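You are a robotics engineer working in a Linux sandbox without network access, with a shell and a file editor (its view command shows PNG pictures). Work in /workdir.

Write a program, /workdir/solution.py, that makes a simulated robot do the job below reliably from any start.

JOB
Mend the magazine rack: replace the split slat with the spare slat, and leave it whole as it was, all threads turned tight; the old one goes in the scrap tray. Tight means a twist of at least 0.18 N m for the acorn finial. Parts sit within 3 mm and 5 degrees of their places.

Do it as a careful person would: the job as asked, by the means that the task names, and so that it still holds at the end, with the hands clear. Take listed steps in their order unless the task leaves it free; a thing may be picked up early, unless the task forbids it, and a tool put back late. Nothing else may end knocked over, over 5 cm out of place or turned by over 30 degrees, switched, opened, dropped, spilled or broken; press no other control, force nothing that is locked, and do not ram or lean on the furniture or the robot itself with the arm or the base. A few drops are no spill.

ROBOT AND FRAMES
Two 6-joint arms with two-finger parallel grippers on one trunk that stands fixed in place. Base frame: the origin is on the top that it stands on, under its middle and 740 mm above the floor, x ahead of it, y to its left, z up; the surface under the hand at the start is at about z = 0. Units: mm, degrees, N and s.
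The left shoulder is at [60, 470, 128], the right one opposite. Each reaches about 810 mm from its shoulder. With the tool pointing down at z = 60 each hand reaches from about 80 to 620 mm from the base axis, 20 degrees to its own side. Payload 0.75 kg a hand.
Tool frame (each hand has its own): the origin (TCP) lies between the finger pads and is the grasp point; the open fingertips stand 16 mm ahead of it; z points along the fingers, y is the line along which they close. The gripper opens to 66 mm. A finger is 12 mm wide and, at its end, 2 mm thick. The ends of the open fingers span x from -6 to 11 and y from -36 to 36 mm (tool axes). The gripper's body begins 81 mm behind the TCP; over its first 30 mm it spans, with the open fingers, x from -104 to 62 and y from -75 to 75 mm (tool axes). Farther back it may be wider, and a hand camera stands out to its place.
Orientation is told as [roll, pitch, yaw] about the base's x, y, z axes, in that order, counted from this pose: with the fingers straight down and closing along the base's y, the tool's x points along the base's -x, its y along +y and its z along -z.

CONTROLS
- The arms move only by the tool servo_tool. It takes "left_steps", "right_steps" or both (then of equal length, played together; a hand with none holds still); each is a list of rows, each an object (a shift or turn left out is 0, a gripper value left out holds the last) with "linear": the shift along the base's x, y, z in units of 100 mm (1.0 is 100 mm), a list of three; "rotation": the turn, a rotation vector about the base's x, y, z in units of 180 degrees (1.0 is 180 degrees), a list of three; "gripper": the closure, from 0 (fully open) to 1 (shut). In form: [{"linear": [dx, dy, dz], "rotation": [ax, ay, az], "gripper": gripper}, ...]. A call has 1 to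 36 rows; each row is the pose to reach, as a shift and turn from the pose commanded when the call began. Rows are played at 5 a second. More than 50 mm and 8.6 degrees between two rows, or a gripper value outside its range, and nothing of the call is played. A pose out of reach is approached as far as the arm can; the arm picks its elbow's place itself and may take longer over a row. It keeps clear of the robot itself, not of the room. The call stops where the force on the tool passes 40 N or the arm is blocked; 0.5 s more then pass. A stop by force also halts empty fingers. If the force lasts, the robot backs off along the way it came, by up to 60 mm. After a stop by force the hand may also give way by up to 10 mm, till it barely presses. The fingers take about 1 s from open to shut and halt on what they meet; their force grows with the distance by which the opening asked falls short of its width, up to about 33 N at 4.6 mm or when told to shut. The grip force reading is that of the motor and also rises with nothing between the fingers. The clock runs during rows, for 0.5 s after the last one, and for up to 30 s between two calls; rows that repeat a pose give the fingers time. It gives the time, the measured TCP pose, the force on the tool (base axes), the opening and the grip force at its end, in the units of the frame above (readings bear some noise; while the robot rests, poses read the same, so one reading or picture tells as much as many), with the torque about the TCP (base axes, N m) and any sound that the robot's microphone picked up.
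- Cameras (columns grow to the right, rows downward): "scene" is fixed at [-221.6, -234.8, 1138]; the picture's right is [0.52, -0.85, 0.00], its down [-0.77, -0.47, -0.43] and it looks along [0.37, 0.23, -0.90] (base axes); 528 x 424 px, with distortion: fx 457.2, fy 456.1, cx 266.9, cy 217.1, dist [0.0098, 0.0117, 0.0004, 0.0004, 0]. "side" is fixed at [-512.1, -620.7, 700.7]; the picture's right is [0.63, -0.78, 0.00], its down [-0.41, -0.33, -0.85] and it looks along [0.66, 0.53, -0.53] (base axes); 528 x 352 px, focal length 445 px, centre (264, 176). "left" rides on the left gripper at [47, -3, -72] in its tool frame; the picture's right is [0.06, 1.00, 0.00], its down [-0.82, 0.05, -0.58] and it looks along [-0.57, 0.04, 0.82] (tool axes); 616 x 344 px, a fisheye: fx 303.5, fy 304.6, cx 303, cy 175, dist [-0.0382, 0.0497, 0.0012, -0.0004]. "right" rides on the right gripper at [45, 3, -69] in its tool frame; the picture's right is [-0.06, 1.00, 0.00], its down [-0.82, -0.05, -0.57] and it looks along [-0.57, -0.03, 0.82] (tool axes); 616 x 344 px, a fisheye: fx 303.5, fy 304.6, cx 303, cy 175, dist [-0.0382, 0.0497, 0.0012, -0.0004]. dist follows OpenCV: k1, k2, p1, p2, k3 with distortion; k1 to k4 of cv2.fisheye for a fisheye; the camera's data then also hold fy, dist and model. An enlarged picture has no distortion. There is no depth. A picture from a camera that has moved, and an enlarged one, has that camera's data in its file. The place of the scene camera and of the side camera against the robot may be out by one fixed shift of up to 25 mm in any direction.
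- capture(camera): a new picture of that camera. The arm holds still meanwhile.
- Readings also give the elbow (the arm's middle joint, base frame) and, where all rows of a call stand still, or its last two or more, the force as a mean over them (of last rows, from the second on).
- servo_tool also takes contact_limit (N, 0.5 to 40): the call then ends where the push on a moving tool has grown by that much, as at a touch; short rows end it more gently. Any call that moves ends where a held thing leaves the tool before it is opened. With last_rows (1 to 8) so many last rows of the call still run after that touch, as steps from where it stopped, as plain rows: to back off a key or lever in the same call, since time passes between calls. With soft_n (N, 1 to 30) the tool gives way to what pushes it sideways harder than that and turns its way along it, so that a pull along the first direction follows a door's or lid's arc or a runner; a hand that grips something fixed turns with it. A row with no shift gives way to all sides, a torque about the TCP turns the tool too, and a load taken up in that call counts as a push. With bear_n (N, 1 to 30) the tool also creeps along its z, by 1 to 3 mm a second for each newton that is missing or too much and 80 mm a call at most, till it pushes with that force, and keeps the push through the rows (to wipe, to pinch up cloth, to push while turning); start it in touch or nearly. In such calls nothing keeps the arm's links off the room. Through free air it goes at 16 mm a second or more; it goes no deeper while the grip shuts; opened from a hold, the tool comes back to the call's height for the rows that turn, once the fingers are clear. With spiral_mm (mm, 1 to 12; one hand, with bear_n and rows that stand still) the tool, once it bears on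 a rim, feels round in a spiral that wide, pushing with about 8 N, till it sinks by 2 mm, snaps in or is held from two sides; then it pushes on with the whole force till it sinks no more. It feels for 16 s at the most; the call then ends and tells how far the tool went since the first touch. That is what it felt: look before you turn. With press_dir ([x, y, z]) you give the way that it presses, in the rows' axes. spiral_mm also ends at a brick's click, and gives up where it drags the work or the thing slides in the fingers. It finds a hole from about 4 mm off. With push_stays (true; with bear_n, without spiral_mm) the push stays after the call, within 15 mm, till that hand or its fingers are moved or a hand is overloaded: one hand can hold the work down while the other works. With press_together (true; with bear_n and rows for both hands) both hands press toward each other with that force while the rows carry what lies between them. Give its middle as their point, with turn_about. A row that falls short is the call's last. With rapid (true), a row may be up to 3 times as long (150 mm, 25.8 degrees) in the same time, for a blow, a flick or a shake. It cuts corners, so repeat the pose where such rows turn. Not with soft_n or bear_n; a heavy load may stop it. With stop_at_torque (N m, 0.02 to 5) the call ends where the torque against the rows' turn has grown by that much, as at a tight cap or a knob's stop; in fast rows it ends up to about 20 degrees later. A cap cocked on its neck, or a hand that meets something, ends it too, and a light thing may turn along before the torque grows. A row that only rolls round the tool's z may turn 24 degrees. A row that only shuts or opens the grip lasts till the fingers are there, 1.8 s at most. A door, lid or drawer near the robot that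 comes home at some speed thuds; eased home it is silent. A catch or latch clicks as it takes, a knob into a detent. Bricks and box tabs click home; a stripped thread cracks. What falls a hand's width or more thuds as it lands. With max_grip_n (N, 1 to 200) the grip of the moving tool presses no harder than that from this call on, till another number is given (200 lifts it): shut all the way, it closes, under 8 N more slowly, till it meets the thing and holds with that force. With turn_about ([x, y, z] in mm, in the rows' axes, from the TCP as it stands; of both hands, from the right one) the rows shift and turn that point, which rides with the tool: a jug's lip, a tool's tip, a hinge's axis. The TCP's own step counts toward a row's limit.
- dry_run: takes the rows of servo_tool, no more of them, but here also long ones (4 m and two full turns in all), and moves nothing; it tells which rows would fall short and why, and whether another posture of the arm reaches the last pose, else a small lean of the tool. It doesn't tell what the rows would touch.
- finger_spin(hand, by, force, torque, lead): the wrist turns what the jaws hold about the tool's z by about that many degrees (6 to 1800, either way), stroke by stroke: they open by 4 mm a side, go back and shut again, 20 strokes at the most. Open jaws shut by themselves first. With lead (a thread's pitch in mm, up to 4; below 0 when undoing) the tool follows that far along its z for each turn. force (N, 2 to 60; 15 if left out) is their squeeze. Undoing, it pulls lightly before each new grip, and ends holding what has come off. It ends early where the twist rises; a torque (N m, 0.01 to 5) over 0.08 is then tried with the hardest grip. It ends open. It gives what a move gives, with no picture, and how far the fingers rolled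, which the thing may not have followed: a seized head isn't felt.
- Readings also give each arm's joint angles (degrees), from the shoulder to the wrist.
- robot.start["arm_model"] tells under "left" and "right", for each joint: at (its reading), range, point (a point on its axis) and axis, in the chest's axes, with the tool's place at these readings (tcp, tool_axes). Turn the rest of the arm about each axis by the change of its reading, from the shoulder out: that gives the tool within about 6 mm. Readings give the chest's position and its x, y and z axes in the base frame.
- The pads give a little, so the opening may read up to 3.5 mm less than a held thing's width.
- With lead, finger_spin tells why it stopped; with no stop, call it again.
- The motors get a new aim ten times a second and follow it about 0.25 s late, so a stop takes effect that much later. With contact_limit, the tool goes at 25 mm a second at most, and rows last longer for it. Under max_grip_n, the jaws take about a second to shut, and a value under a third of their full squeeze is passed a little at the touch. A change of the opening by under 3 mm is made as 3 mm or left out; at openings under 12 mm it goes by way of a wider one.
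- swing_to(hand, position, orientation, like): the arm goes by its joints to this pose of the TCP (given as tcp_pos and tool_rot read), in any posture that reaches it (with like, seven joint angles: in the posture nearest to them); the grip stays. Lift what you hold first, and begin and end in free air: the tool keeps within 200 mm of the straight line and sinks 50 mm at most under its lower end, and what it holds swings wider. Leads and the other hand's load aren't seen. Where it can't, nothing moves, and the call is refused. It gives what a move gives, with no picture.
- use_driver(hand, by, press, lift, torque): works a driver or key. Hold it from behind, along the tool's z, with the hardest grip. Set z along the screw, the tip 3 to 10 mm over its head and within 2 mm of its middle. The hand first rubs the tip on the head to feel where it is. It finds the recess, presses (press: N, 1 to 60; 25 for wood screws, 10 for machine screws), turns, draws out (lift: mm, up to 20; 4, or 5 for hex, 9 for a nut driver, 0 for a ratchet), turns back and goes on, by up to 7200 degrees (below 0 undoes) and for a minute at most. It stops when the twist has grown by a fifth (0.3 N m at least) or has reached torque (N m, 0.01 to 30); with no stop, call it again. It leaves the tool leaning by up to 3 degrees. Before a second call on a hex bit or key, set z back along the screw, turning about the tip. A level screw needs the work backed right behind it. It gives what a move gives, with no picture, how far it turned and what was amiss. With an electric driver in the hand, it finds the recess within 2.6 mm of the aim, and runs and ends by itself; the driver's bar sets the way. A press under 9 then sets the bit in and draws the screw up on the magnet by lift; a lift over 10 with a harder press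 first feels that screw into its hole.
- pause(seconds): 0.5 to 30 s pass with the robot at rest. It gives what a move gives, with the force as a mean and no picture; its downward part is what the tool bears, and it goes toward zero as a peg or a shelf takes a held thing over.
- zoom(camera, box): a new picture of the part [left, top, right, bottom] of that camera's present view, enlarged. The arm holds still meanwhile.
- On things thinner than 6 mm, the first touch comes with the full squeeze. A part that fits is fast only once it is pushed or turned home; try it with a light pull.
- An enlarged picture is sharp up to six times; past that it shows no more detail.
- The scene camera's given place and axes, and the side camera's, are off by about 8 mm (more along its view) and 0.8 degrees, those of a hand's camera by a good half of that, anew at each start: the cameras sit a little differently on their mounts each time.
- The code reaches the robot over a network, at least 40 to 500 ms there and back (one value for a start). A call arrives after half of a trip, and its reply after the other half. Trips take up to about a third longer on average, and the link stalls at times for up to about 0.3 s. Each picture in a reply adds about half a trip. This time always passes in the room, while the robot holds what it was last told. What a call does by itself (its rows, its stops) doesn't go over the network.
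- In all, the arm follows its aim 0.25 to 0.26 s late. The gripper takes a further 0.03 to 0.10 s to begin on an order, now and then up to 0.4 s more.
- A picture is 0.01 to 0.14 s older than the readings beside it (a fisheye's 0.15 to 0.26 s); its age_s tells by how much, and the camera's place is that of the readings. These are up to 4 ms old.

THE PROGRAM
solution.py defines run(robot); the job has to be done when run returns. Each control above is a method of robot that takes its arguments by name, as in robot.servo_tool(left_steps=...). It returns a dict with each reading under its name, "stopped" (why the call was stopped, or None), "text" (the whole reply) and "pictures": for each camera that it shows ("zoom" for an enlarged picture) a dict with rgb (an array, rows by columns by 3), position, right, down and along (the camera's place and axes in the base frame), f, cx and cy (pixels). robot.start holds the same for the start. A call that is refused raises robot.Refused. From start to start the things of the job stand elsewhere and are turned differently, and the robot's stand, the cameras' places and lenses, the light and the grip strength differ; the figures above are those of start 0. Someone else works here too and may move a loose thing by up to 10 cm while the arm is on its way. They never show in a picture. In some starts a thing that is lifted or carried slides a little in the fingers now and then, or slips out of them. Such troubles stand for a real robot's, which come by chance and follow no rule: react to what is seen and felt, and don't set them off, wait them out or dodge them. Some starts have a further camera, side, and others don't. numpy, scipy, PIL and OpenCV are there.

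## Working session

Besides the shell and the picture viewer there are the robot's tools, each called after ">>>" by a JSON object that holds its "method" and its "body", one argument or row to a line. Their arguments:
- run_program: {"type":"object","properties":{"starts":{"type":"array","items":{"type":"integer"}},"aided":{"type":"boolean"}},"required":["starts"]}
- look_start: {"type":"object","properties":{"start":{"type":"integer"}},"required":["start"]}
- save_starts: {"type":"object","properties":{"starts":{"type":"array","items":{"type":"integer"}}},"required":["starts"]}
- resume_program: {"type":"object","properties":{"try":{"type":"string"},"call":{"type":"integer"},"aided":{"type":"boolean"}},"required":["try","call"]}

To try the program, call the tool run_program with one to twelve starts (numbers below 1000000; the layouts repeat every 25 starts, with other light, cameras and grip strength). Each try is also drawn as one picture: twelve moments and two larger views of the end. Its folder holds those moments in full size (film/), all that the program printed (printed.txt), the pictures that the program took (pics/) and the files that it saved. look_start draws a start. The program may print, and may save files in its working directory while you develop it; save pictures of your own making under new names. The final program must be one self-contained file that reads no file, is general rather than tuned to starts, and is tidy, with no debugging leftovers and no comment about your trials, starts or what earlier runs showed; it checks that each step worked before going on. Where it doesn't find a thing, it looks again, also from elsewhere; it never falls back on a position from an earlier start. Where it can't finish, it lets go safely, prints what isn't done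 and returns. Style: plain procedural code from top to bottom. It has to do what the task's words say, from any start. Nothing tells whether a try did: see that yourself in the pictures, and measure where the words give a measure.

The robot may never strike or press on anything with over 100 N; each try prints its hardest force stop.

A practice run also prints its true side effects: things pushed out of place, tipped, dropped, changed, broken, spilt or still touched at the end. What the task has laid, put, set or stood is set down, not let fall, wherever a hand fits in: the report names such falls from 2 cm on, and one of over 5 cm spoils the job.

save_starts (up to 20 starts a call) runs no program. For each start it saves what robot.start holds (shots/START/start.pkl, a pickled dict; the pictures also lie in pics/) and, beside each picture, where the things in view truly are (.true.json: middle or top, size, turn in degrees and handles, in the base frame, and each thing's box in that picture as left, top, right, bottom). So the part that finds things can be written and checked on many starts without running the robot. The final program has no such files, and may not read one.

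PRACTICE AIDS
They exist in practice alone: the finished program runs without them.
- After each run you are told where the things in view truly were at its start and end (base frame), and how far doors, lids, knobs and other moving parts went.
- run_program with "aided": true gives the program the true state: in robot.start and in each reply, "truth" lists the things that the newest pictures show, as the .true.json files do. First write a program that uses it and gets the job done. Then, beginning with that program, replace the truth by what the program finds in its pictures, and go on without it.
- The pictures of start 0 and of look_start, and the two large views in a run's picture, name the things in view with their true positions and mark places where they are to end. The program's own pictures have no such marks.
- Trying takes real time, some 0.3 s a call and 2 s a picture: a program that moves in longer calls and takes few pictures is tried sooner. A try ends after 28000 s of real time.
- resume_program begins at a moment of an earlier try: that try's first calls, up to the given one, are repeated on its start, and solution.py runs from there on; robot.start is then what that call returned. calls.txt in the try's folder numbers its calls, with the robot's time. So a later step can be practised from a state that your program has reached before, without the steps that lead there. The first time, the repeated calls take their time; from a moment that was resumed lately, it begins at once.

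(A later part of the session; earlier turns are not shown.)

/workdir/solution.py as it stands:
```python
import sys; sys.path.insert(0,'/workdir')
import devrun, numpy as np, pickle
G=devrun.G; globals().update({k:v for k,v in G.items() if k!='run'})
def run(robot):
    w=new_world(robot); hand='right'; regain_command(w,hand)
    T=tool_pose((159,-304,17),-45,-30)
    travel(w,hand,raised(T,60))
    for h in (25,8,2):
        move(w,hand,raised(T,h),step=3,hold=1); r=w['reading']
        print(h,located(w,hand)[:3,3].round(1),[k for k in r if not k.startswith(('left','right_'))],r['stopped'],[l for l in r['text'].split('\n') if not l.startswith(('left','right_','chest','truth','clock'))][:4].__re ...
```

```bash
cd /workdir && cat src/e_motion.py src/i_job.py; cat t34.py
```

```text
# ---------------------------------------------------------------- moving
# A joint comes to rest behind its command, by an amount that depends on the way it last went. The rows
# are led by that lag (first row: going down, second row: going up), which is learnt as the arm moves.

USUAL_LAG = np.array([[0.05, 1.8, 0.6, 0.25, 0.3, 0.3], [-0.05, 0.0, 0.0, -0.25, -0.35, -0.3]])
LOWEST_ANGLES = np.array([-76.5, -100, 16, -170, -100, -172])
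HIGHEST_ANGLES = np.array([76.5, 68, 175, 170, 124, 172])
FULL_OPENING, HAND_LENGTH, ARM_LENGTH, CARRY_HEIGHT = 66.0, 200.0, 602.0, 290.0
OUT_OF_REACH = "out of reach"


def tool_pose(place, yaw, lean=0.0):
    """Fingers down, the hand's camera looking toward yaw; lean tips the fingers that way."""
    return pose(place, turn(Z * yaw) @ turn(-Y * lean) @ FINGERS_DOWN)


def angles_at(world, hand, tool, start=None):
    """What the joints read when the tool truly is at this pose, or None."""
    frames = world["frames"]
    ideal = inverse(base_error(world, hand, frames)) @ tool @ inverse(frames[hand + " tool"] @ frames[hand + " play"])
    if start is None:
        waist, _, twist, _ = wrist_places(world, hand, ideal)
        start = np.array([-SIDE[hand] * waist, 0, 90, 0, 90, SIDE[hand] * twist])
    angles = angles_for(world, hand, ideal, start + frames[hand + " joints"])
    return None if angles is None else angles - frames[hand + " joints"]


def tool_yaw(tools):
    return np.degrees(np.arctan2(-tools[..., 0, 1], tools[..., 1, 1]))


def forearms(world, hand, tools):
    """For these poses of the tool: where the wrist is from the shoulder, and which way the forearm points."""
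    shoulder = carry(base_error(world, hand, world["frames"]), np.add(world["chest"], world["models"][hand]["point"][1]))
    wrist = tools[..., :3, 3] - HAND_LENGTH * tools[..., :3, 2] - shoulder
    bearing, distance = np.arctan2(wrist[..., 1], wrist[..., 0]), np.linalg.norm(wrist, axis=-1)
    slope = np.arcsin(wrist[..., 2] / distance) - np.arccos(np.minimum(distance / ARM_LENGTH, 1))
    return wrist, np.stack([np.cos(slope) * np.cos(bearing), np.cos(slope) * np.sin(bearing), np.sin(slope)], -1)


def wrist_places(world, hand, tools):
    """Bearing and distance of the wrist from the shoulder, the hand's turn against the arm, and the wrist's bend."""
    wrist, forearm = forearms(world, hand, tools)
    bearing = np.degrees(np.arctan2(wrist[..., 1], wrist[..., 0])) + SIDE[hand] * world["frames"][hand + " joints"][0]
    bend = np.degrees(np.arccos(np.clip(np.sum(forearm * tools[..., :3, 2], -1), -1, 1)))
    return bearing, np.linalg.norm(wrist, axis=-1), wrapped(tool_yaw(tools) - bearing), bend


def leeway(world, hand, tools):
    """About how far the poses lie within the arm's reach, in mm."""
    bearing, distance, twist, bend = wrist_places(world, hand, tools)
    return np.min([np.radians(76.3 - np.abs(bearing)) * distance - 10, 596 - distance, distance - 170,
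                   4 * (160 - np.abs(twist)), 5 * (121 - bend)], 0)


def within_reach(world, hand, tool):
    """The nearest pose at the same height that the arm reaches well."""
    for _ in range(200):
        bearing, distance, _, bend = wrist_places(world, hand, tool)
        if abs(bearing) > 75:
            tool = shift(2) @ tool
        elif distance > (560 if bend > 121 else 597):
            tool = pose(-2 * turn(Z * bearing) @ X) @ tool
        elif bend > 121:
            tool = spin(-turn(Z * bearing) @ Y, tool[:3, 3]) @ tool
        else:
            break
    return tool


def between(first, last, share):
    swing = turn_of(last[:3, :3] @ first[:3, :3].T)
    return pose(first[:3, 3] + share * (last[:3, 3] - first[:3, 3]), turn(share * swing) @ first[:3, :3])


def strides(first, last, step, swing):
    miss = offset(first, last)
    return int(np.ceil(max(np.linalg.norm(miss[:3]) / step, np.linalg.norm(miss[3:]) / swing, 1)))


def play(world, hand, commands, **options):
    """Plays commanded poses as rows. Gives why the arm stopped early, or None."""
    poses = [world["command"][hand]]
    for command in commands:
        first, count = poses[-1], strides(poses[-1], command, 48, 8.3)
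        poses += [between(first, command, (k + 1) / count) for k in range(count)]
    for begin in range(0, len(poses) - 1, 36):
        first, batch = poses[begin], poses[begin + 1:begin + 37]
        rows = [{"linear": list((row[:3, 3] - first[:3, 3]) / 100),
                 "rotation": list(turn_of(row[:3, :3] @ first[:3, :3].T) / 180)} for row in batch]
        reply = take_reading(world, world["robot"].servo_tool(**{hand + "_steps": rows}, **options))
        world["command"][hand] = batch[-1]
        adrift = np.linalg.norm(read_pose(reply, hand)[:3, 3] - batch[-1][:3, 3]) > 35
        if reply["stopped"] or adrift or "out of reach" in reply["text"]:
            lose_command(world, hand)
            return reply["stopped"] or OUT_OF_REACH
    return None


def lose_command(world, hand):
    world["command"][hand] = arm_chain(world, hand, world["angles"][hand] - world["lag"][hand].mean(0))[0]
    world["sure"][hand] = False


def regain_command(world, hand):
    """Makes the commanded pose known again, by commanding it outright."""
    command = world["command"][hand]
    orientation = Rotation.from_matrix(command[:3, :3] @ FINGERS_DOWN).as_euler("xyz", degrees=True)
    try:
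        take_reading(world, world["robot"].swing_to(hand=hand, position=list(command[:3, 3]), orientation=list(orientation),
                                                    like=world["reading"][hand + "_joint angles"]))
        world["sure"][hand] = True
    except world["robot"].Refused:
        pass


def holds(world, hand, name):
    return abs(world["reading"][hand + "_opening"] - WIDTH[form(name)]) < 2.5


def move(world, hand, *stops, step=30.0, swing=6.0, hold=0, free=True, **options):
    """Takes the tool along straight lines through true poses. Gives why it stopped early, or None."""
    lags = world["lag"][hand].copy()
    angles = begun = world["angles"][hand]
    commanded = angles_for(world, hand, world["command"][hand], angles)
    lag = lags.mean(0) if commanded is None else angles - commanded
    if free and np.linalg.norm(located(world, hand)[:3, 3] - stops[-1][:3, 3]) < 12:
        lags = np.array([np.clip(lag, lags[0], lags[0] + 1), np.clip(lag, lags[1] - 1, lags[1])])
    lag = np.clip(lag, lags[1], lags[0])
    lowest, highest = np.minimum(LOWEST_ANGLES, begun - 1), np.maximum(HIGHEST_ANGLES, begun + 1)
    first, commands = located(world, hand), []
    for stop in stops:
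        count = strides(first, stop, step, swing)
        for k in range(count):
            ahead = angles_at(world, hand, between(first, stop, (k + 1) / count), angles)
            if ahead is None or np.any(ahead < lowest) or np.any(ahead > highest):
                return OUT_OF_REACH
            change, angles = ahead - angles, ahead
            lag = lag + np.clip(np.abs(change) / 0.12, 0, 1) * (np.where(change > 0, lags[1], lags[0]) - lag)
            commands.append(arm_chain(world, hand, angles - lag)[0])
        first = stop
    stopped = play(world, hand, commands + commands[-1:] * hold, **options)
    if free and world["sure"][hand] and not stopped:
        went = (np.abs(change) > 0.12) & (np.abs(world["angles"][hand] - begun) > 0.3)
        way = ((change > 0).astype(int), np.arange(6))
        world["lag"][hand][way] += 0.3 * went * np.clip(world["angles"][hand] - angles + lag - world["lag"][hand][way], -1, 1)
        world["lag"][hand] = np.sort(world["lag"][hand], 0)[::-1].copy()
    MOVED(world, hand, stops[-1], stopped, change, angles, lag)
    name = held_by(world, hand)
    if name and stopped:
        take_reading(world, world["robot"].pause(seconds=1))
    if name and not holds(world, hand, name):
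        lose_track(world, name)
        raise RuntimeError(f"the {name} slipped out of the fingers")
    return stopped


def give_up(world, hand, tool, why):
    """Notes a pose that the arm did not get to, so that it is not chosen again."""
    world["barred"].append(carry(tool, -Z * HAND_LENGTH))
    raise RuntimeError(f"the {hand} arm could not move on: {why}")


def reach(world, hand, *stops, within=1.5, tries=3, **options):
    """Moves through free air and corrects until the tool is within so many mm of the last pose."""
    stopped = move(world, hand, *stops, hold=1, **options)
    for attempt in range(tries + 1):
        miss = offset(stops[-1], located(world, hand))
        if stopped and (stopped != OUT_OF_REACH or np.linalg.norm(miss[:3]) > within + 5):
            give_up(world, hand, stops[-1], stopped)
        if attempt == tries or np.linalg.norm(np.r_[miss[:3] / within, miss[3:] / (0.5 + within / 3)]) < 1:
            return
        if not world["sure"][hand]:
            regain_command(world, hand)
        stopped = move(world, hand, stops[-1], hold=1)


def raised(frame, height):
    return shift(z=height) @ frame


def at_height(frame, z):
    return raised(frame, z - frame[2, 3])


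def overhead(world, hand, tool):
    """A pose in line with this one that is clear of all that stands on the bench; well clear, if the arm reaches."""
    for z in np.linspace(max(tool[2, 3], CARRY_HEIGHT + 30), CARRY_HEIGHT, 7):
        _, distance, _, bend = wrist_places(world, hand, at_height(tool, z))
        if distance < 590 and bend < 119:
            break
    return within_reach(world, hand, at_height(tool, z))


def travel(world, hand, goal, **options):
    """Up, across the way that the joints turn but with the hand's lean kept, and down to the goal."""
    ends = [overhead(world, hand, end) for end in (located(world, hand), goal)]
    begin, end = angles_at(world, hand, ends[0], world["angles"][hand]), angles_at(world, hand, ends[1])
    if begin is None or end is None:
        raise RuntimeError(f"the {hand} arm does not reach that far")
    leans, stops = [spin(-Z * tool_yaw(tool)) @ tool for tool in ends], []
    for share in np.linspace(0, 1, int(np.abs(end - begin).max() / 15) + 2):
        swung, leaning = tool_at(world, hand, begin + share * (end - begin)), between(*leans, share)
        tool = pose(carry(swung, -Z * HAND_LENGTH), turn(Z * tool_yaw(swung)) @ leaning[:3, :3]) @ shift(z=HAND_LENGTH)
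        stops.append(overhead(world, hand, at_height(tool, leaning[2, 3])))
    reach(world, hand, *stops, goal, **options)


def set_grip(world, hand, opening, **options):
    """Brings the fingers to an opening in mm (0 shuts them on what is there). Gives the opening reached."""
    rows = [{"gripper": float(np.clip(1 - opening / FULL_OPENING, 0, 1))}] * 2
    return take_reading(world, world["robot"].servo_tool(**{hand + "_steps": rows}, **options))[hand + "_opening"]


def roll(world, hand, degrees, step=20.0, **options):
    """Turns the wrist alone, anticlockwise as seen from behind the hand."""
    first = world["command"][hand]
    count = int(np.ceil(abs(degrees) / step))
    rows = [{"rotation": list(-first[:3, 2] * wrapped(degrees * (k + 1) / count) / 180)} for k in range(count)]
    reply = take_reading(world, world["robot"].servo_tool(**{hand + "_steps": rows}, **options))
    world["command"][hand] = first @ spin(-Z * degrees)
    if reply["stopped"]:
        lose_command(world, hand)
    return reply["stopped"]


def wrist_angle(world, hand):
    """How far the wrist is turned anticlockwise from the middle of its range."""
    tool, rates = arm_chain(world, hand, world["angles"][hand])
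    return -world["angles"][hand][5] * np.sign(rates[3:, 5] @ tool[:3, 2])


# ---------------------------------------------------------------- the steps of the job

def take(world, name):
    """Takes a part from the rack or from the bench. Gives the hand that holds it."""
    hand = "right" if name == "right finial" else "left"
    if name in world["fitted"]:
        mounted(world, name, world["seats"][name], (0.3, 0.6, 0.3, 0.1, 0.3, 0.2))
    elif not known_posture(world, name):
        look_on_rack(world, name)
    posture = known_posture(world, name)
    if posture and world["parent"][posture] == "rack":
        if (unscrew if kind(name) == "finial" else take_bar)(world, hand, posture):
            return hand
        let_go(world, hand, posture)
        lose_track(world, posture)
    return take_from_bench(world, name, [hand] if kind(name) == "finial" else HANDS)


def survey(world):
    find(world, "rack")
    search(world, "leaflet")
    for hand in HANDS:
        calibrate(world, hand)
        rest(world, hand)
    find(world, "tray")
    find(world, "spare slat")
    split = list(SEATS)[-1 - split_level(world)]
    world["seats"].update({"split slat": SEATS[split], "spare slat": SEATS[split]})
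    world["fitted"] = world["fitted"] - {split} | {"split slat"}
    world["above"] = list(SEATS)[:list(SEATS).index(split)]
    define(world, "home", np.eye(4), np.zeros(6), "rack")
    hang(world, "home", None)


def rack_in_reach(world):
    return working_leeway(world, located(world, "rack")) > -3


def bring_rack_into_reach(world):
    if rack_in_reach(world):
        return
    gap, hand, stops = plan_slide(world, working_places(world))
    if gap < 15 and "spare slat" in world["shapes"] and world["parent"]["spare slat"] is None:
        wider, _, world["rack's way"] = plan_slide(world, working_places(world, "spare slat"), "spare slat")
        if wider > gap + 6:
            park(world, take(world, "spare slat"))
            gap, hand, stops = plan_slide(world, working_places(world))
    log('PLAN', gap, hand, [(stop[:2, 3], heading(stop)) for stop in stops])
    world["rack's way"] = stops[1:]
    slide_rack(world, hand, stops, 4)


def take_off(world, name):
    bring_rack_into_reach(world)
    park(world, take(world, name))


def scrap(world, name):
    if name not in world["fitted"] and in_tray(world, name):
        return
    bring_rack_into_reach(world)
    hand = take(world, name)
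    held = held_by(world, hand)
    travel(world, hand, tool_for(world, held, raised(tray_place(world, hand, held), 200)), within=8)
    loosen(world, "tray", ON_BENCH * (3, 3, 0, 0, 0, 1))
    if not see_loose(world, hand, "tray"):
        find(world, "tray")
    set_down(world, hand, held, tray_place(world, hand, held))
    if not in_tray(world, held):
        lose_track(world, held)
        raise RuntimeError(f"the {name} does not lie in the tray")


def refit(world, name):
    for _ in range(5):
        bring_rack_into_reach(world)
        hand = take(world, name)
        if form(held_by(world, hand)) == "fallen slat":
            hand = hand_over(world, hand, name)
        if form(held_by(world, hand)) == "fallen finial":
            stand_up(world, hand, name)
        elif rack_in_reach(world) and well_held(world, hand, name):
            return (fit_bar if kind(name) in BARS else screw_on)(world, hand, name)
        else:
            park(world, hand)
    raise RuntimeError(f"the {name} cannot be gripped so as to fit it")


def put_rack_back(world):
    for _ in range(3):
        _, hand, stops = plan_slide(world, home_places(world))
        log('PLAN', hand, [(stop[:2, 3], heading(stop)) for stop in stops])
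        if np.linalg.norm(offset(stops[1], located(world, "rack")) * (1, 1, 0, 0, 0, 2)) < 2.5:
            break
        slide_rack(world, hand, stops, 2)


def steps_of(world):
    """What is to be done, in order: the words for it, the function that does it, and the part."""
    return [("slide the rack into reach", bring_rack_into_reach),
            *[(f"take off the {name}", take_off, name) for name in world["above"]],
            ("lay the split slat in the scrap tray", scrap, "split slat"),
            *[(f"fit the {name}", refit, name) for name in ["spare slat"] + world["above"][::-1]],
            ("slide the rack back", put_rack_back)]


# ---------------------------------------------------------------- mishaps

def clear_hands(world):
    """Opens the fingers that carry nothing, and draws both hands back."""
    for hand in HANDS:
        if not held_by(world, hand):
            set_grip(world, hand, world["reading"][hand + "_opening"] + GRIP_SPARE)
        rest(world, hand)


def empty_hands(world):
    for hand in HANDS:
        if held_by(world, hand):
            park(world, hand)


def recover(world):
    """Frees the hands and finds out how things stand."""
    clear_hands(world)
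    if "home" in world["frames"]:
        viewer = min(HANDS, key=lambda hand: held_by(world, hand) is not None)
        travel(world, viewer, within_reach(world, viewer, raised(located(world, "rack") @ viewpoint(viewer), 60)), within=15)
        if not rack_seen(world, viewer):
            find(world, "rack")
    empty_hands(world)


def persist(world, words, step, *details):
    """Does a step; after a mishap it starts the step afresh. Tells whether it was done."""
    for attempt in range(8):
        try:
            if attempt:
                recover(world)
            step(world, *details)
            return True
        except (RuntimeError, world["robot"].Refused) as trouble:
            log(traceback.format_exc())
            print(f"Trying to {words}: {trouble}")
    return False


def run(robot):
    world = new_world(robot)
    steps = [("mend the rack",)]
    if persist(world, "look the job over", survey):
        steps = steps_of(world)
        while steps and persist(world, *steps[0]):
            steps.pop(0)
    for last_step in (empty_hands, clear_hands):
        persist(world, "leave the hands clear", last_step)
    print("Not done: " + "; ".join(step[0] for step in steps) if steps else "The rack is mended.")
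# offline: take -> park -> retake chain of the spare slat
import sys; sys.argv=sys.argv
from t29 import *
def chain(w,name,verbose=True):
    out=[];t=time.time()
    hands=HANDS if kind(name) in BARS else [name.split()[0]]
    for k in range(5):
        room_left,hand,frame,grip=choose_grip(w,name,hands,obstacles(w,name))
        a=angles_at(w,hand,frame@raised(grip,40))
        if a is not None: w['angles'][hand]=a
        define(w,name,inverse(grip),np.ones(6),hand)
        out.append('%s %.0f a%.0f l%.0f'%(hand[0],room_left,grip[1,3],np.linalg.norm(turn_of(grip@inverse(grip_on(name,hand))))))
        if room_left<0: out.append('TIGHT')
        if well_held(w,hand,name): out.append('OK'); break
        try: p=parking_place(w,hand,name)
        except RuntimeError: out.append('NOPARK'); break
        stand(w,name,p,1,1); out.append('-> (%d,%d,%d)'%(*p[:2,3],heading(p)))
    else: out.append('LOOP')
    return ' '.join(out)+' %.1fs'%(time.time()-t)
if __name__=='__main__':
    seen=set()
    for f in sorted(glob.glob('/workdir/runs/03[57]_*/step09.pkl')+glob.glob('/workdir/runs/029_*/step09.pkl'),reverse=True):
        s=int(f.split('start')[1].split('/')[0])
        if s%25 in seen: continue
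        seen.add(s%25)
        w=load(f); print(s,s%25,located(w,'spare slat')[:2,3].round(),chain(w,'spare slat'))
```

```bash
cd /workdir && cat t29.py | head -40; python3 t34.py 2>&1 | tail -30; diff src_v11/g_room.py src/g_room.py
```

```text
# offline: parking sequence for saved worlds (state after slide)
import pickle,numpy as np,sys,os,glob,cv2,time
sys.path.insert(0,'/workdir'); os.chdir('/tmp')
import devrun; G=devrun.G; globals().update(G)
def top(w,extra=()):
    im=np.full((360,620,3),235,np.uint8)
    P=lambda p: np.stack([(600-p[...,1])/2,(620-p[...,0])/2],-1).astype(np.int32)
    for part in FIXTURES: cv2.fillConvexPoly(im,cv2.convexHull(P(part['ends'].reshape(-1,3))),(120,120,120))
    for n in w['shapes']:
        c={'slat':(60,170,220),'rail':(30,60,120),'finial':(30,60,120),'tray':(60,60,220),'rack':(90,120,150),'leaflet':(255,255,255)}[kind(n).split()[-1]]
        cv2.fillConvexPoly(im,cv2.convexHull(P(carry(located(w,n),BULK[kind(n)]['ends'].reshape(-1,3)))),c)
    for T in extra:
        for part in HAND_BODY: cv2.polylines(im,[cv2.convexHull(P(carry(T,part['ends'].reshape(-1,3))))],True,(0,160,0))
    return im
def load(f):
    w=pickle.load(open(f,'rb')); w.setdefault("rack's way",[]); w.setdefault('gripped',{}); w.setdefault('barred',[]); return w
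def parked(w,verbose=True):
    out=[]
    for name in w['above']:
        hand='right' if name=='right finial' else 'left'
        a=angles_at(w,hand,located(w,'rack')@raised(w['seats'][name],60)@(tool_pose(Z*25,0) if kind(name)=='finial' else grip_on(name,hand)))
        w['angles'][hand]=a
        define(w,name,inverse(grip_on(name,hand)),np.ones(6),hand); w['shapes'][name]=SHAPES[kind(name)]
        t=time.time(); p=parking_place(w,hand,name)
        stand(w,name,p,1,1); out.append('%s(%d,%d,%d)'%(name[-4:],*p[:2,3],heading(p)))
    es=[choose_grip(w,n,HANDS if kind(n) in BARS else [n.split()[0]],obstacles(w,n))[0] for n in w['above']]
    if verbose: print(' '.join(out),np.round(es),'%.1fs'%(time.time()-t))
if __name__=='__main__':
    ims=[]
    for f in sorted(glob.glob('/workdir/runs/029_*/step02.pkl')):
        w=load(f); parked(w); ims.append(top(w))
    cv2.imwrite('/workdir/v/m.png',np.vstack([np.hstack(ims[i:i+3]) for i in range(0,12,3)]))
72 22 [ 153. -324.] r 12 a-22 l0 OK 0.1s
71 21 [ 119. -333.] r 11 a-95 l0 -> (150,-330,90) r 4 a-12 l0 OK 2.0s
70 20 [ 121. -320.] r 23 a-70 l0 -> (270,-360,0) r 19 a-12 l0 OK 2.3s
69 19 [ 129. -294.] r 23 a-45 l20 -> (320,-360,0) r 45 a-12 l0 OK 2.3s
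68 18 [  52. -281.] r 7 a-95 l20 -> (270,-360,0) r 19 a-12 l0 OK 1.9s
67 17 [  51. -287.] r 8 a-22 l0 OK 0.1s
66 16 [  54. -336.] r 7 a70 l45 -> (110,-135,-165) r 12 a-45 l20 -> (95,-180,29) r 7 a-22 l0 OK 13.6s
65 15 [ 171. -330.] r 17 a-22 l0 OK 0.1s
64 14 [ 102. -303.] r 9 a-22 l0 OK 0.1s
62 12 [  71. -331.] r 2 a-95 l20 -> (170,-315,45) r 10 a-22 l0 OK 6.0s
61 11 [  98. -324.] r 20 a-95 l0 -> (280,-360,0) r 17 a-22 l0 OK 2.3s
60 10 [ 117. -341.] r 8 a45 l45 -> (170,-300,-135) r 18 a0 l0 OK 7.1s
59 9 [ 340. -358.] r 28 a-12 l0 OK 0.1s
58 8 [ 255. -269.] r 25 a-12 l0 OK 0.1s
57 7 [ 200. -313.] r 24 a-12 l0 OK 0.1s
56 6 [  87. -316.] r 20 a-70 l0 -> (220,-360,180) r 11 a12 l0 OK 2.3s
55 5 [ 257. -438.] r 29 a-12 l0 OK 0.1s
54 4 [  83. -328.] r 17 a-95 l0 -> (280,-360,0) r 21 a-12 l0 OK 2.2s
53 3 [ 113. -321.] r 20 a-70 l0 -> (170,-320,90) r 22 a-12 l0 OK 2.2s
52 2 [ 143. -293.] r 27 a-12 l0 OK 0.1s
51 1 [ 116. -320.] r 21 a95 l45 -> (230,-375,-149) r 11 a-22 l0 OK 7.4s
49 24 [ 156. -318.] r 22 a-22 l0 OK 0.1s
25 0 [ 101. -293.] r 23 a-45 l20 -> (160,-290,90) r 28 a-12 l0 OK 1.8s
23 23 [  97. -310.] r 28 a-70 l0 -> (220,-360,180) r 13 a-12 l0 OK 2.1s
8c8
<         [lathed([(105, 0), (105, 25)], ROBOT, 12), lathed([(100, 0), (100, 180), (85, 260)], ROBOT, 16)], shift(60, side * 470))]
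---
>         [lathed([(105, 0), (105, 25)], ROBOT, 12), lathed([(100, 0), (110, 90), (110, 160), (85, 260)], ROBOT, 16)], shift(60, side * 470))]
62c62,63
<                    10 + leeway(world, hand, tools), np.maximum(10 + leeway(world, hand, above), 2)], 0)
---
>                    10 + leeway(world, hand, tools), np.maximum(10 + leeway(world, hand, above), 2),
>                    *[np.linalg.norm(wrists - wrist, axis=1) / 2 - 12 for wrist in world["barred"]]], 0)
99a101
>     frames = frames[room(FIXTURES, frames @ grip, edge_points(HAND_BODY, 40)) > 14]
185c187,188
<                 reach_left = leeway(world, hand, np.array([first, corner, goal]) @ rack_grip(hand)).min()
---
>                 tools = np.array([first, corner, goal, raised(first, 45), raised(goal, 45)]) @ rack_grip(hand)
>                 reach_left = leeway(world, hand, tools).min()
```

```bash
cd /workdir && cat src/h_skills.py
```

```text
# ---------------------------------------------------------------- looking with the hands

# Places (as for the left hand), yaws and leans from which a hand's camera overlooks the bench.
LOOKOUTS = [((330, 330, 320), -150, 0), ((360, 170, 330), -195, 0), ((190, 400, 320), -20, 15), ((230, 190, 330), 50, 10),
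            ((330, 200, 330), -45, 10)]
JOSTLE = np.array([1.5, 1.5, 0, 0, 0, 0.5])


def other_hand(hand):
    return HANDS[hand == "left"]


def look(world, camera, *names, points=None):
    """Takes a picture and fits the named things to it. Tells for each of them whether it is there."""
    picture = snap(world, camera, points)
    return [sight(world, picture, name, least=LEAST_SHARE[kind(name)]) > 0 for name in names]


def rest(world, hand):
    """Draws the hand back to its own side. A part in it is kept level."""
    now, tool = located(world, hand), tool_pose((250, SIDE[hand] * 400, 340), -40 * SIDE[hand])
    if held_by(world, hand):
        tool[:3, :3] = turn(Z * (tool_yaw(tool) - tool_yaw(now))) @ now[:3, :3]
    if np.linalg.norm(now[:3, 3] - tool[:3, 3]) > 30:
        travel(world, hand, tool, within=15)


def lookouts(world, name):
    """The cameras to search with, and the hands' poses for it; first those near the last place of name."""
    fixed = [(camera, None) for camera in world["lens"] if camera not in HANDS]
    views = [(hand, tool_pose((x, SIDE[hand] * y, z), SIDE[hand] * yaw, lean))
             for (x, y, z), yaw, lean in LOOKOUTS for hand in HANDS]
    if name in world["frames"]:
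        last = at_height(located(world, name), 340)[:3, 3]
        near = [(hand, tool_pose(last - 70 * turn(Z * yaw) @ X, yaw)) for hand in HANDS for yaw in range(0, 360, 90)]
        near = sorted((view for view in near if leeway(world, *view) > 5), key=lambda view: -leeway(world, *view))
        views = near[:3] + sorted(views, key=lambda view: -SIDE[view[0]] * last[1])
    return fixed + views if name in ("rack", "leaflet") else views + fixed


def search(world, name):
    """Searches the bench for name, from one place after another. Tells whether it was found."""
    for camera, tool in lookouts(world, name):
        if tool is not None:
            rest(world, other_hand(camera))
            if not held_by(world, camera):
                set_grip(world, camera, FULL_OPENING)
            travel(world, camera, within_reach(world, camera, tool), within=15)
        picture = snap(world, camera)
        for landmark in ("rack", "leaflet"):
            if landmark != name and landmark in world["shapes"]:
                sight(world, picture, landmark, least=0.45)
        if spot(world, picture, name):
            return True
    return False


def find(world, name):
    if not search(world, name):
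        raise RuntimeError(f"the {name} was not found")


def see_loose(world, hand, name, slack=24):
    """Looks at a thing on the bench, which someone may have moved. Tells whether it is in the picture, in the same posture."""
    picture = snap(world, hand)
    return (still_there(world, picture, name, slack) or spot(world, picture, name)) and name in world["shapes"]


def in_tray(world, name):
    """Looks into the tray. Tells whether a good length of pale wood shows on its floor."""
    floor = bench_grid((-52, -147), (53, 148), 3.0) + Z * (TRAY_FLOOR + 10)
    rest(world, "right")
    set_grip(world, "left", FULL_OPENING)
    for back, yaw in (((190, 60, 320), -160), ((60, 190, 320), -100)):
        view = tool_pose(located(world, "tray")[:3, 3] + back, yaw)
        travel(world, "left", within_reach(world, "left", view), within=15)
        picture = snap(world, "left")
        if not (still_there(world, picture, "tray") or spot(world, picture, "tray")):
            find(world, "tray")
            continue
        pale = look_up(world, picture, likeness(world, picture, name, "tray"), carry(located(world, "tray"), floor))
        log('TRAY', np.any(pale > 0.5, axis=0).mean(), np.mean(pale > 0.5))
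        if np.any(pale > 0.5, axis=0).mean() > 0.5:
            return True
    return False


def jostled(world, amount=1.0):
    loosen(world, "rack", amount * JOSTLE)


def note_fitted(world, name, fitted):
    """A fitted part counts as a piece of the rack."""
    if fitted:
        lose_track(world, name)
    world["fitted"] = world["fitted"] | {name} if fitted else world["fitted"] - {name}
    world["shapes"]["rack"] = rack_solids(world["fitted"])


def rack_seen(world, hand):
    """Looks at the rack, which may have been nudged. Tells whether it is there."""
    return sight_anew(world, snap(world, hand), "rack", JOSTLE, 0.3)


def see_rack(world, hand):
    if not rack_seen(world, hand):
        raise RuntimeError("the rack is not where it was")


def see_held(world, hand, name):
    """Looks how the part lies in the fingers now. Tells whether it is still deep in them, and not tipped."""
    bar = kind(name) in BARS
    doubts = (0, 1.5, 1.5, 2 * bar, 0, 0)
    loosen(world, name, doubts)
    seen = sight_anew(world, snap(world, hand), name, doubts, 0.25 if bar else 0.2)
    slip = offset(inverse(world["gripped"][hand]), inverse(world["frames"][name]))
    log('HELD', seen, slip)
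    return slip[2] > -9 and (not bar or seen and abs(slip[4]) < 8)


def calibrate(world, hand):
    """Learns the errors of an arm and its camera from views of its own fingers, against the pale bench, and of the rack."""
    side, seen = SIDE[hand], 0
    regain_command(world, hand)
    for x, y, yaw in ((300, 340, -10), (300, 340, -35), (340, 230, 0), (280, 400, -20)):
        travel(world, hand, tool_pose((x, side * y, 330), side * yaw), within=15)
        seen += sight_fingers(world, snap(world, hand), hand) > 0
        if seen == 2:
            break
    if not seen:
        raise RuntimeError(f"the {hand} camera does not make out the fingers")
    seen = 0
    for (x, y, z), yaw, lean in (((170, 300, 340), 110, 15), ((210, 200, 330), 130, 5), ((110, 170, 320), 90, 15),
                                 ((130, 260, 330), 80, 0)):
        view = located(world, "rack") @ tool_pose((x, side * y, z), -side * yaw, lean)
        travel(world, hand, within_reach(world, hand, view), within=10)
        picture = snap(world, hand)
        afresh = copied(world)
        if sight(world, picture, "rack"):
            seen += 1
        elif not seen and spot(afresh, picture, "rack"):
            world.update(afresh)
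    if seen < 2:
        raise RuntimeError(f"the {hand} camera does not make out the rack")


def blemishes(world, picture):
    """For each slat, how red the reddest spot on its inner face is and how dark its darkest streak."""
    ys, zs = np.arange(-100, 101, 1.5), np.arange(-6, 6.1, 1.0)
    rack = relation(world, "picture", "rack")[0]
    smooth = cv2.GaussianBlur(shades(picture), (0, 0), 1.5)
    covers = placed(world["shapes"]["rack"], rack) + [
        part for hand in HANDS for part in placed(shape_of(world, hand)[:6], relation(world, "picture", hand)[0])]
    result = np.zeros((6, 2))
    for level in range(6):
        points = carry(rack @ slat_seat(level), [(6, y, z) for y in ys for z in zs])
        pixels = project(picture, points)
        shown = inside(picture, pixels) & (cast(covers, unit(points))[0] > np.linalg.norm(points, axis=1) - 1)
        if shown.sum() > 200:
            values = sample(smooth, pixels[shown])
            values -= np.median(values, 0)
            result[level] = np.sort(values[:, 1])[-12], -np.sort(values[:, 0])[40]
    return result


def split_level(world):
    """Which slat is the split one, counted from the lowest."""
    face = [(6, y, z) for y in (-110, 110) for z in (SLAT_FLOOR, POST_TOP)]
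    for hand, y, yaw in (("right", -80, 160), ("left", 80, -160), ("right", -20, 175)):
        rest(world, other_hand(hand))
        travel(world, hand, within_reach(world, hand, located(world, "rack") @ tool_pose((140, y, 300), yaw)), within=8)
        see_rack(world, hand)
        marks = blemishes(world, snap(world, hand, carry(located(world, "rack"), face)))
        log('MARKS', marks.T)
        scores = marks @ (1, 0.2)
        if np.diff(np.sort(scores))[-1] > 0.15:
            return int(scores.argmax())
    raise RuntimeError("no slat looks split")


# ---------------------------------------------------------------- taking and letting go

def close_on(world, hand, name):
    """Shuts the fingers. If they hold the part, it lies squarely between them and moves with them."""
    set_grip(world, hand, 0)
    if not holds(world, hand, name):
        return False
    if form(name) == "finial":
        yaw = heading(inverse(located(world, name)) @ located(world, hand) @ inverse(grip_on(name, hand)))
        world["frames"][name] = world["frames"][name] @ spin(Z * yaw)
    hang(world, name, hand)
    frame = world["frames"][name]
    frame = spin(np.degrees(np.cross(frame[:3, 0], Y * np.sign(frame[1, 0])))) @ frame
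    frame[1, 3] = 0
    force_onto(world, name, frame, np.array([0, 1, 1, 1, 0, 0]), (0.2, 0.5, 0.5, 0.3, 0.4, 0.2))
    world["gripped"][hand] = frame
    return True


def open_for(world, hand, name):
    set_grip(world, hand, WIDTH[form(name)] + GRIP_SPARE)


def relax(world, hand):
    """Takes the strain out of the arm, so that it does not spring when the fingers open."""
    move(world, hand, located(world, hand), free=False)


def let_go(world, hand, name):
    """Opens the fingers and draws them up, clear of the part."""
    open_for(world, hand, name)
    tool = located(world, hand)
    reach(world, hand, raised(tool, 25), within_reach(world, hand, raised(tool, 55)), step=15, within=6)


def tool_for(world, name, frame):
    """The pose of the holding hand that brings its part to frame."""
    return frame @ inverse(world["frames"][name])


def lower(world, hand, name, frame):
    """Lowers the part until it rests at frame, and lets go."""
    reach(world, hand, tool_for(world, name, raised(frame, 14)), step=12, within=3)
    tool = tool_for(world, name, raised(frame, -3.5))
    if move(world, hand, tool, step=3, free=False) == OUT_OF_REACH and located(world, name)[2, 3] > frame[2, 3] + 3:
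        give_up(world, hand, tool, OUT_OF_REACH)
    relax(world, hand)
    place = located(world, name)
    define(world, name, upright(*place[:2, 3], frame[2, 3], heading(place)), (2, 3, 0.3, 0.1, 0.1, form(name) != "finial"))
    let_go(world, hand, name)


def come_down_on(world, hand, name, grip):
    """Lowers the open fingers around a part on the bench, as long as it stays where it was."""
    planned = located(world, name)
    travel(world, hand, raised(planned @ grip, 90), within=5)
    for height, slack in ((35, 11), (0, 60), (None, 60)):  # From close by, the end of a bar shows poorly.
        if not see_loose(world, hand, name, slack):
            return False
        if form(name) == "finial":
            world["frames"][name][:3, :3] = planned[:3, :3]
        found = upright(*located(world, name)[:3, 3], heading(located(world, name)))
        moved, planned = offset(planned, found), found
        if np.linalg.norm(moved[:3]) > (4 if height is None else 15) or abs(moved[5]) > (8 if kind(name) in BARS else 20):
            return False
        if height is not None:
            reach(world, hand, raised(planned @ grip, height), step=12, within=2)
        loosen(world, name, ON_BENCH * (1, 2, 0, 0, 0, 0.5 * (kind(name) in BARS)))
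    world["frames"][name] = planned
    return True


def make_room(world, name, hands, room_left):
    """Slides the rack away from a part if it is the rack that keeps the hands off it. Tells whether it did."""
    wider, hand, frame, grip = choose_grip(world, name, hands, obstacles(world, name, "rack"))
    if wider > room_left + 3:
        slide_rack(world, *plan_slide(world, places_clear_of(world, hand, name, frame @ grip))[1:], 4)
    elif room_left < -8:
        lose_track(world, name)
        raise RuntimeError(f"there is no room to take the {name}")
    return wider > room_left + 3


def take_from_bench(world, name, hands):
    """Grips a part that stands or lies on the bench and lifts it. Gives the one of the hands that holds it."""
    for _ in range(5):
        if not known_posture(world, name):
            find(world, name)
        name = known_posture(world, name)
        room_left, hand, frame, grip = choose_grip(world, name, hands, obstacles(world, name))
        log('GRIP', name, room_left, hand, frame[:3, 3], heading(frame), grip[:3, 3], turn_of(grip @ inverse(grip_on(name, hand))))
        if room_left < 0 and make_room(world, name, hands, room_left):
            continue
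        if np.linalg.norm((located(world, other_hand(hand)) - located(world, name))[:2, 3]) < 330:
            rest(world, other_hand(hand))
        stand(world, name, frame, 6, 3)
        open_for(world, hand, name)
        if come_down_on(world, hand, name, grip) and close_on(world, hand, name):
            place = located(world, name)
            reach(world, hand, raised(located(world, hand), 40), step=8, within=6)
            if see_held(world, hand, name):
                return hand
            lower(world, hand, name, upright(*place[:2, 3], STANDS_AT[form(name)], heading(place)))
        else:
            let_go(world, hand, name)
    raise RuntimeError(f"the {name} could not be picked up")


def hand_over(world, giver, name):
    """Passes a slat that is held by its edges to the other hand, which takes it by its faces."""
    taker, fallen, side = other_hand(giver), held_by(world, giver), SIDE[giver]
    along = 107 - side * inverse(world["frames"][fallen])[1, 3]
    rest(world, taker)
    open_for(world, taker, name)
    offered = upright(260, 0, 320, -30 * side) @ spin(-X * 45 * side) @ spin(Z * 90 * side)
    travel(world, giver, tool_for(world, fallen, offered), within=5)
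    for back, approach in ((80, travel), (35, reach), (0, reach)):
        grip = spin(-Y * 90) @ raised(grip_on(name, taker, along), back)
        approach(world, taker, located(world, fallen) @ grip, within=2.5)
        sight_anew(world, snap(world, taker), fallen, (0.3, 2, 1, 1.5, 1, 0.5), 0.25)
    define(world, name, spin(-Y * 90), np.ones(6), fallen)
    if not close_on(world, taker, name):
        lose_track(world, name)
        raise RuntimeError(f"the {taker} hand did not get hold of the {name}")
    world["shapes"][name] = SLAT
    lose_track(world, fallen)
    open_for(world, giver, fallen)
    reach(world, giver, located(world, giver) @ shift(z=-70), step=15, within=8)
    rest(world, giver)
    see_held(world, taker, name)
    return taker


def set_down(world, hand, name, frame):
    travel(world, hand, tool_for(world, name, raised(frame, 70)), within=5)
    see_held(world, hand, name)
    lower(world, hand, name, frame)


def park(world, hand):
    name = held_by(world, hand)
    set_down(world, hand, name, parking_place(world, hand, name))
    if not see_loose(world, hand, name):
        find(world, name)


def stand_up(world, hand, name):
    """Swings a finial that was picked up from its side onto its foot. How it then stands has to be seen afresh."""
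< truncated lines 331-355 >
...ack(world, hand)
            held = relation(world, "rack", hand)[0]
        miss = offset(located(world, "rack") @ shift(DEPTH), aim) * ON_BENCH
        log('drag', k, count, 'miss', miss[[0, 1, 5]], 'lead', lead[[0, 1, 5]])
        size = np.linalg.norm(miss * (1, 1, 0, 0, 0, 3))
        if k >= count and size < within:
            return
        lead = np.clip(lead + miss * (0.6 + 1.5 / max(size, 1.5)), -MOST_LEAD, MOST_LEAD)


def slide_rack(world, hand, stops, within):
    """Holds the rack by its fixed rail and slides it over the bench through the stops."""
    grip = rack_grip(hand)
    rest(world, other_hand(hand))
    set_grip(world, hand, FULL_OPENING)
    travel(world, hand, raised(located(world, "rack") @ grip, 45), within=3)
    see_rack(world, hand)
    reach(world, hand, located(world, "rack") @ grip, step=12, within=2)
    see_rack(world, hand)
    set_grip(world, hand, 0)
    if not holds(world, hand, "rail"):
        raise RuntimeError("the rack could not be gripped")
    jostled(world)
    see_rack(world, hand)
    drag(world, hand, stops[0], 12)
    drag(world, hand, stops[1], within)
    relax(world, hand)
    let_go(world, hand, "rail")
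    jostled(world)
    see_rack(world, hand)
    log('SLID', offset(stops[1], located(world, "rack")))


# ---------------------------------------------------------------- the rail and the slats

# By how much a seated part seems to lie off its seat, in the rack's axes (as when the left hand holds it).
SEEN_OFF = {"slat": (-0.6, 0.5), "rail": (-0.8, 1.0), "finial": (-0.4, 0.0)}


def mounted(world, name, seat, doubts):
    define(world, name, seat, doubts, "rack")
    world["shapes"][name] = SHAPES[form(name)]
    note_fitted(world, name, False)


def take_bar(world, hand, name):
    """Draws the rail or the uppermost slat straight up and off the rack. Tells whether it was there."""
    if form(name) == "slat":  # One that leans in the mouth of its grooves is pushed upright by the fingers.
        world["frames"][name] = shift(0, *world["frames"][name][1:3, 3])
    frame = world["frames"][name]
    grip = raised(upright(*frame[:3, 3], heading(frame)), 2.5) @ grip_on(name, hand)
    rest(world, other_hand(hand))
    open_for(world, hand, name)
    travel(world, hand, located(world, "rack") @ raised(grip, 40), within=3)
    see_rack(world, hand)
    reach(world, hand, located(world, "rack") @ grip, step=12, within=1.5)
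    see_rack(world, hand)
    if not close_on(world, hand, name):
        return False
    stopped = move(world, hand, raised(located(world, hand), max(STUD_TOP - grip[2, 3], 0) + 35), step=6, free=False)
    if stopped:
        raise RuntimeError(f"the {name} does not come out: {stopped}")
    jostled(world)
    see_rack(world, hand)
    return True


def stand_by(world, hand, rise=0.0):
    """Brings this hand to where it watches the other one's work on the rack."""
    view = raised(located(world, "rack") @ viewpoint(hand), rise)
    miss = offset(view, located(world, hand))
    if np.abs(miss).max() > 70 or np.abs(miss[3:]).max() > 10:
        set_grip(world, hand, FULL_OPENING)
        travel(world, hand, view, within=8)
    elif np.linalg.norm(miss[:3]) > 15:
        reach(world, hand, view, within=8)
    see_rack(world, hand)


def perches(world, name):
    """How and where, in the rack's frame, a part that fell over the rack may have come to rest on it."""
    seat = world["seats"][name]
    if kind(name) == "finial":
        return [(name, raised(seat, 3), (2, 2, 6, 2, 2, 1))]
    if kind(name) == "rail":
        places = [(0, 206, 0), (0, 218, -5), (0, 218, 5), (-6, 229, 0), (6, 229, 0), (35, 190, 0), (60, 190, 0)]
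        return [(name, shift(x, 0, z) @ spin(X * slope), (5, 5, 4, 2, 12, 1.5)) for x, z, slope in places]
    return [*[(name, shift(z=z), (1, 2, 6, 3, 1, 0.5)) for z in np.arange(seat[2, 3] + 3, POST_TOP + 20, 15)],
            *[(name, shift(x, 0, POST_TOP + 5) @ spin(Y * 10 * x), (2, 2, 2, 1, 8, 0.5)) for x in (-5, 5)],
            *[("fallen " + name, shift(x, 0, POST_TOP + 6), (5, 3, 1, 0.5, 2, 1.5)) for x in (-6, 6)]]


def look_on_rack(world, name):
    """Sees, with both hands, whether a part that was lost over the rack has come to rest on it."""
    if room(rack_at(located(world, "rack")), at_height(located(world, name), 100), np.zeros((1, 3))) > 100:
        return
    for hand in HANDS:
        set_grip(world, hand, FULL_OPENING)
        stand_by(world, hand, 30)
    seat = world["seats"][name]
    points = carry(located(world, "rack") @ raised(seat, 3), edge_points([BULK[form(name)]])) if kind(name) == "finial" else None
    pictures = {hand: snap(world, hand, points) for hand in HANDS}
    best, known = 0, world
    for posture, place, doubts in perches(world, name):
        trial = copied(world)
        mounted(trial, posture, place, doubts)
        shares = [sight(trial, viewed(trial, hand, pictures[hand]), posture, least=LEAST_SHARE[kind(name)]) for hand in HANDS * 2]
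        share = max(shares[2:]) if kind(name) == "finial" else min(shares[2:])
        log('PERCH', posture, place[:3, 3], np.array(shares), offset(np.eye(4), trial["frames"][posture]))
        if share > best and trial["frames"][posture][2, 3] > min(seat[2, 3], 188) - 4:
            best, known = share, trial
    world.update(known)


def sight_end(world, picture, name):
    """The sides of a bar look alike all along it, so its nearer end is checked by itself and, if need be, sought."""
    frame = relation(world, "picture", name)[0]
    end, *others = sorted(PIECES[kind(name)], key=lambda piece: np.linalg.norm(carry(frame, piece["ends"].mean((0, 1)))))
    best, known = max(sight(copied(world), picture, name, [end], others, least=0.1) + 0.1, 0.35), world
    for slide in range(-48, 49, 8) if best < 0.5 else []:
        trial = copied(world)
        trial["frames"][name] = world["frames"][name] @ shift(y=slide)
        loosen(trial, name, (0, 4, 0, 0, 0, 0))
        share = sight(trial, picture, name, [end], others)
        if share > best:
            best, known = share, trial
    log('END', name, '%.2f' % best, '%.1f' % offset(located(world, name), located(known, name))[1])
    world.update(known)


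def watch(world, hand, name, rim, doubts, rise=0.0):
    """Sees, from the other hand and then from the holding one, how the part stands to the rack."""
    viewer, bar = other_hand(hand), kind(name) in BARS
    y = SIDE[viewer] * 120 if bar else world["seats"][name][1, 3]
    heights = (rim - 20, relation(world, "rack", name)[0][2, 3] + (25 if bar else 45))
    near = carry(located(world, "rack"), [(x, y + dy, z) for x in (-20, 20) for dy in (-30, 30) for z in heights])
    jostled(world, 0.7)
    loosen(world, name, doubts)
    for more in (0, 25, 50):
        stand_by(world, viewer, rise + more)
        picture = snap(world, viewer, near)
        if sight(world, picture, "rack", least=0.25) and sight_anew(world, picture, name, doubts, 0.23 if bar else 0.15):
            break
    else:
        raise RuntimeError(f"the {name} cannot be made out over the rack")
    if bar:
        sight_end(world, picture, name)
    look(world, hand, "rack", name)
    if bar:
        look(world, hand, "rack", name, points=near)


def misfit(world, name, seat):
    """How far the ends of the held part lie from where they are in its seat, in the rack's axes."""
    ends = np.array([-Y, Y]) * SLAT_END * (kind(name) in BARS)
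    return carry(relation(world, "rack", name)[0], ends) - carry(seat, ends)


def rock_down(world, hand, name, drop):
    """Lowers the part while the wrist sways a little, so that it slips in wherever it meets a rim."""
    tool, rack = located(world, hand), located(world, "rack")
    wrist = carry(tool, -Z * HAND_LENGTH)
    count = 6 * int(np.ceil(drop / 4.2))
    stops = []
    for k in range(1, count + 1):
        sway = 0.6 * np.sin(k * np.pi / 3) * rack[:3, 0]
        if kind(name) == "finial":
            sway = 0.6 * sway + 0.35 * np.sin(k * np.pi / 6) * rack[:3, 1]
        stops.append(raised(spin(sway, wrist) @ tool, -drop * k / count))
    move(world, hand, *stops, free=False)


def enter(world, hand, name, seat, rim, depth):
    """Brings the part over its seat and feeds it in, past the height rim where it would catch."""
    rise = rim + STANDS_AT[form(name)] - seat[2, 3]
    seat = shift(*np.multiply(SEEN_OFF[kind(name)], (1, SIDE[hand]))) @ seat

    def aim(height):
        return tool_for(world, name, located(world, "rack") @ raised(seat, rise + height))

    stand_by(world, other_hand(hand), STUD_TOP + 12 - rim)
    travel(world, hand, overhead(world, hand, aim(0)), within=8)
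    if not see_held(world, hand, name):
        raise RuntimeError(f"the {name} has slid in the fingers")
    reach(world, hand, aim(STUD_TOP + 18 - rim), step=15, within=3)
    watch(world, hand, name, rim, (0.1, 5, 2.5, 3, 0.5, 0.2), STUD_TOP + 12 - rim)
    if not well_held(world, hand, name):
        raise RuntimeError(f"the {name} lies askew in the fingers")
    for _ in range(6):
        for _ in range(4):
            height = relation(world, "rack", name)[0][2, 3] - seat[2, 3] - rise
            reach(world, hand, aim(max(height, 6)), aim(6), step=8, within=0.7, tries=4)
            watch(world, hand, name, rim, (0.05, 0.7, 0.7, 0.7, 0.2, 0.1))
            miss = misfit(world, name, seat)
            log('HOVER', miss.ravel() - [0, 0, rise] * 2)
            if np.abs(miss[:, :2]).max() < 1.1 and np.ptp(miss[:, 2]) < 3:
                break
        rock_down(world, hand, name, miss[:, 2].mean() - rise + depth)
        watch(world, hand, name, rim, (0.2, 1, 3, 2.5, 0.5, 0.3))
        miss = misfit(world, name, seat)
        log('DOWN', miss.ravel() - [0, 0, rise] * 2)
        if miss[:, 2].max() < rise - 2.8:
            return
        reach(world, hand, raised(located(world, hand), 20), step=5, within=4)
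        watch(world, hand, name, rim, (0.2, 1.5, 2.5, 2.5, 0.5, 0.3))
    raise RuntimeError(f"the {name} does not go into its place")


def fit_bar(world, hand, name):
    """Feeds a slat into its grooves, or the rail onto its studs, and lowers it home."""
    seat = world["seats"][name]
    enter(world, hand, name, seat, POST_TOP if kind(name) == "slat" else STUD_TOP, 12)
    for _ in range(3):
        move(world, hand, tool_for(world, name, located(world, "rack") @ raised(seat, -2.5)), step=4, free=False)
        loosen(world, name, (0.2, 1, 2, 1.5, 0.5, 0.3))
        jostled(world)
        for camera in (other_hand(hand), hand):
            look(world, camera, "rack", name)
        miss = misfit(world, name, seat)
        log('HOME', miss.ravel())
        if miss[:, 2].mean() < 2 and np.abs(miss).max() < 5:
            break
    else:
        raise RuntimeError(f"the {name} does not go home")
    relax(world, hand)
    note_fitted(world, name, True)
    let_go(world, hand, name)
    jostled(world)
    see_rack(world, hand)


# ---------------------------------------------------------------- the finials

STROKE, TIGHT_TWIST = 150.0, 0.35
STROKE_RISE = PITCH * STROKE / 180


def finial_gap(world, hand, name, expected):
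    """Centres the open fingers on the finial that stands on its stud. Gives how high it stands over the rail."""
    roll(world, hand, -wrist_angle(world, hand))
    mounted(world, name, raised(world["seats"][name], np.clip(expected, 0, LOOSE_GAP)), (0.3, 0.3, 1.6, 1, 1, 0))
    jostled(world)
    see_rack(world, hand)
    for points in (None, carry(located(world, name), [(-35, 0, -25), (35, 0, 55)])):
        look(world, other_hand(hand), "rack", name, points=points)
    gap = world["frames"][name][2, 3] - RAIL_TOP
    place = carry(located(world, "rack") @ world["seats"][name], Z * (gap + GRIP_HEIGHT["finial"]))
    reach(world, hand, tool_pose(place, tool_yaw(located(world, hand))), step=10, within=1.5)
    log('GAP', expected, gap)
    return gap


def regrip(world, hand, name, angle):
    roll(world, hand, angle - wrist_angle(world, hand))
    set_grip(world, hand, 0)
    return holds(world, hand, name)


def unscrew(world, hand, name):
    """Turns the finial off its stud, stroke by stroke, and lifts it. Tells whether it was there."""
    stand_by(world, other_hand(hand))
    open_for(world, hand, name)
    travel(world, hand, located(world, name) @ tool_pose(Z * 70, -90 * SIDE[hand]), within=3)
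    see_rack(world, hand)
    reach(world, hand, located(world, name) @ tool_pose(Z * GRIP_HEIGHT["finial"], -90 * SIDE[hand]), step=10, within=1.5)
    gap = world["frames"][name][2, 3] - RAIL_TOP
    for _ in range(7):
        for _ in range(3):
            if not regrip(world, hand, name, -STROKE):
                return False
            roll(world, hand, 2 * STROKE)
            open_for(world, hand, name)
        before, gap = gap, finial_gap(world, hand, name, gap + 3 * STROKE_RISE)
        if before > LOOSE_GAP - 2 and gap < before + 2 * STROKE_RISE and close_on(world, hand, name):
            reach(world, hand, raised(located(world, hand), 30), step=4, within=5)
            jostled(world)
            see_rack(world, hand)
            see_held(world, hand, name)
            return True
    raise RuntimeError(f"the {name} does not come undone")


def tighten(world, hand):
    """Turns on in small steps while the twist grows. Tells whether the finial has come tight."""
    twists = []
    while len(twists) < 14 and max(twists, default=0) < TIGHT_TWIST:
        roll(world, hand, -3, step=1)
        twists.append(-np.dot(world["reading"][hand + "_wrist_torque"], located(world, hand)[:3, 2]))
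    log('TWISTS', np.array(twists))
    return twists[-1] >= TIGHT_TWIST or np.median(twists[-7:]) > 0.25


def screw_on(world, hand, name):
    """Sets the finial on its stud and turns it down, stroke by stroke, until it is tight."""
    enter(world, hand, name, world["seats"][name] @ spin(-Z * 90), STUD_TOP, 7)
    relax(world, hand)
    gap = LOOSE_GAP
    mounted(world, name, raised(world["seats"][name], gap), np.ones(6))
    for stroke in range(16):
        begun = wrist_angle(world, hand)
        stopped = roll(world, hand, -STROKE - begun, step=12, stop_at_torque=0.12)
        gap -= PITCH * (begun - wrist_angle(world, hand)) / 360
        log('STROKE', stroke, wrist_angle(world, hand), world["reading"][hand + "_wrist_torque"], stopped)
        open_for(world, hand, name)
        if stopped or stroke % 3 == 0:
            gap = finial_gap(world, hand, name, gap)
        if stopped and gap < 1.5:
            tight = regrip(world, hand, name, 30) and tighten(world, hand)
            open_for(world, hand, name)
            if tight:
                note_fitted(world, name, True)
                let_go(world, hand, name)
                return
        if not regrip(world, hand, name, STROKE):
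            lose_track(world, name)
            raise RuntimeError(f"the {name} is not on its stud")
    raise RuntimeError(f"the {name} does not come tight")
```

```bash
cd /workdir && cp -r src src_v12 && cp dev_solution.py solution.py && cat solution.py; ls runs | tail -5; cat summ.py | head -40
```

```text
import sys; sys.path.insert(0,'/workdir')
import devrun
def run(robot): devrun.drive(robot)
041_start78
041_start79
041_start85
042_start66
043_start59
import json,pickle,sys,glob
import numpy as np
for s in range(40):
    d=pickle.load(open(f'shots/{s}/start.pkl','rb'))
    T={}
    th=json.load(open(f'shots/{s}/pics/000_scene.true.json'))['things']
    print('==',s,list(d['pictures']),d['left_tcp_pos'],d['right_tcp_pos'],d['chest position'], d['pictures']['scene']['position'])
    for t in th:
        if t['name'] in('ash slat','scrap'):continue
        print('   ',t['name'],t.get('centre'),t['size'],t['yaw'],t.get('tilt'))
    print('    nslats',sum(t['name']=='ash slat' for t in th))
```

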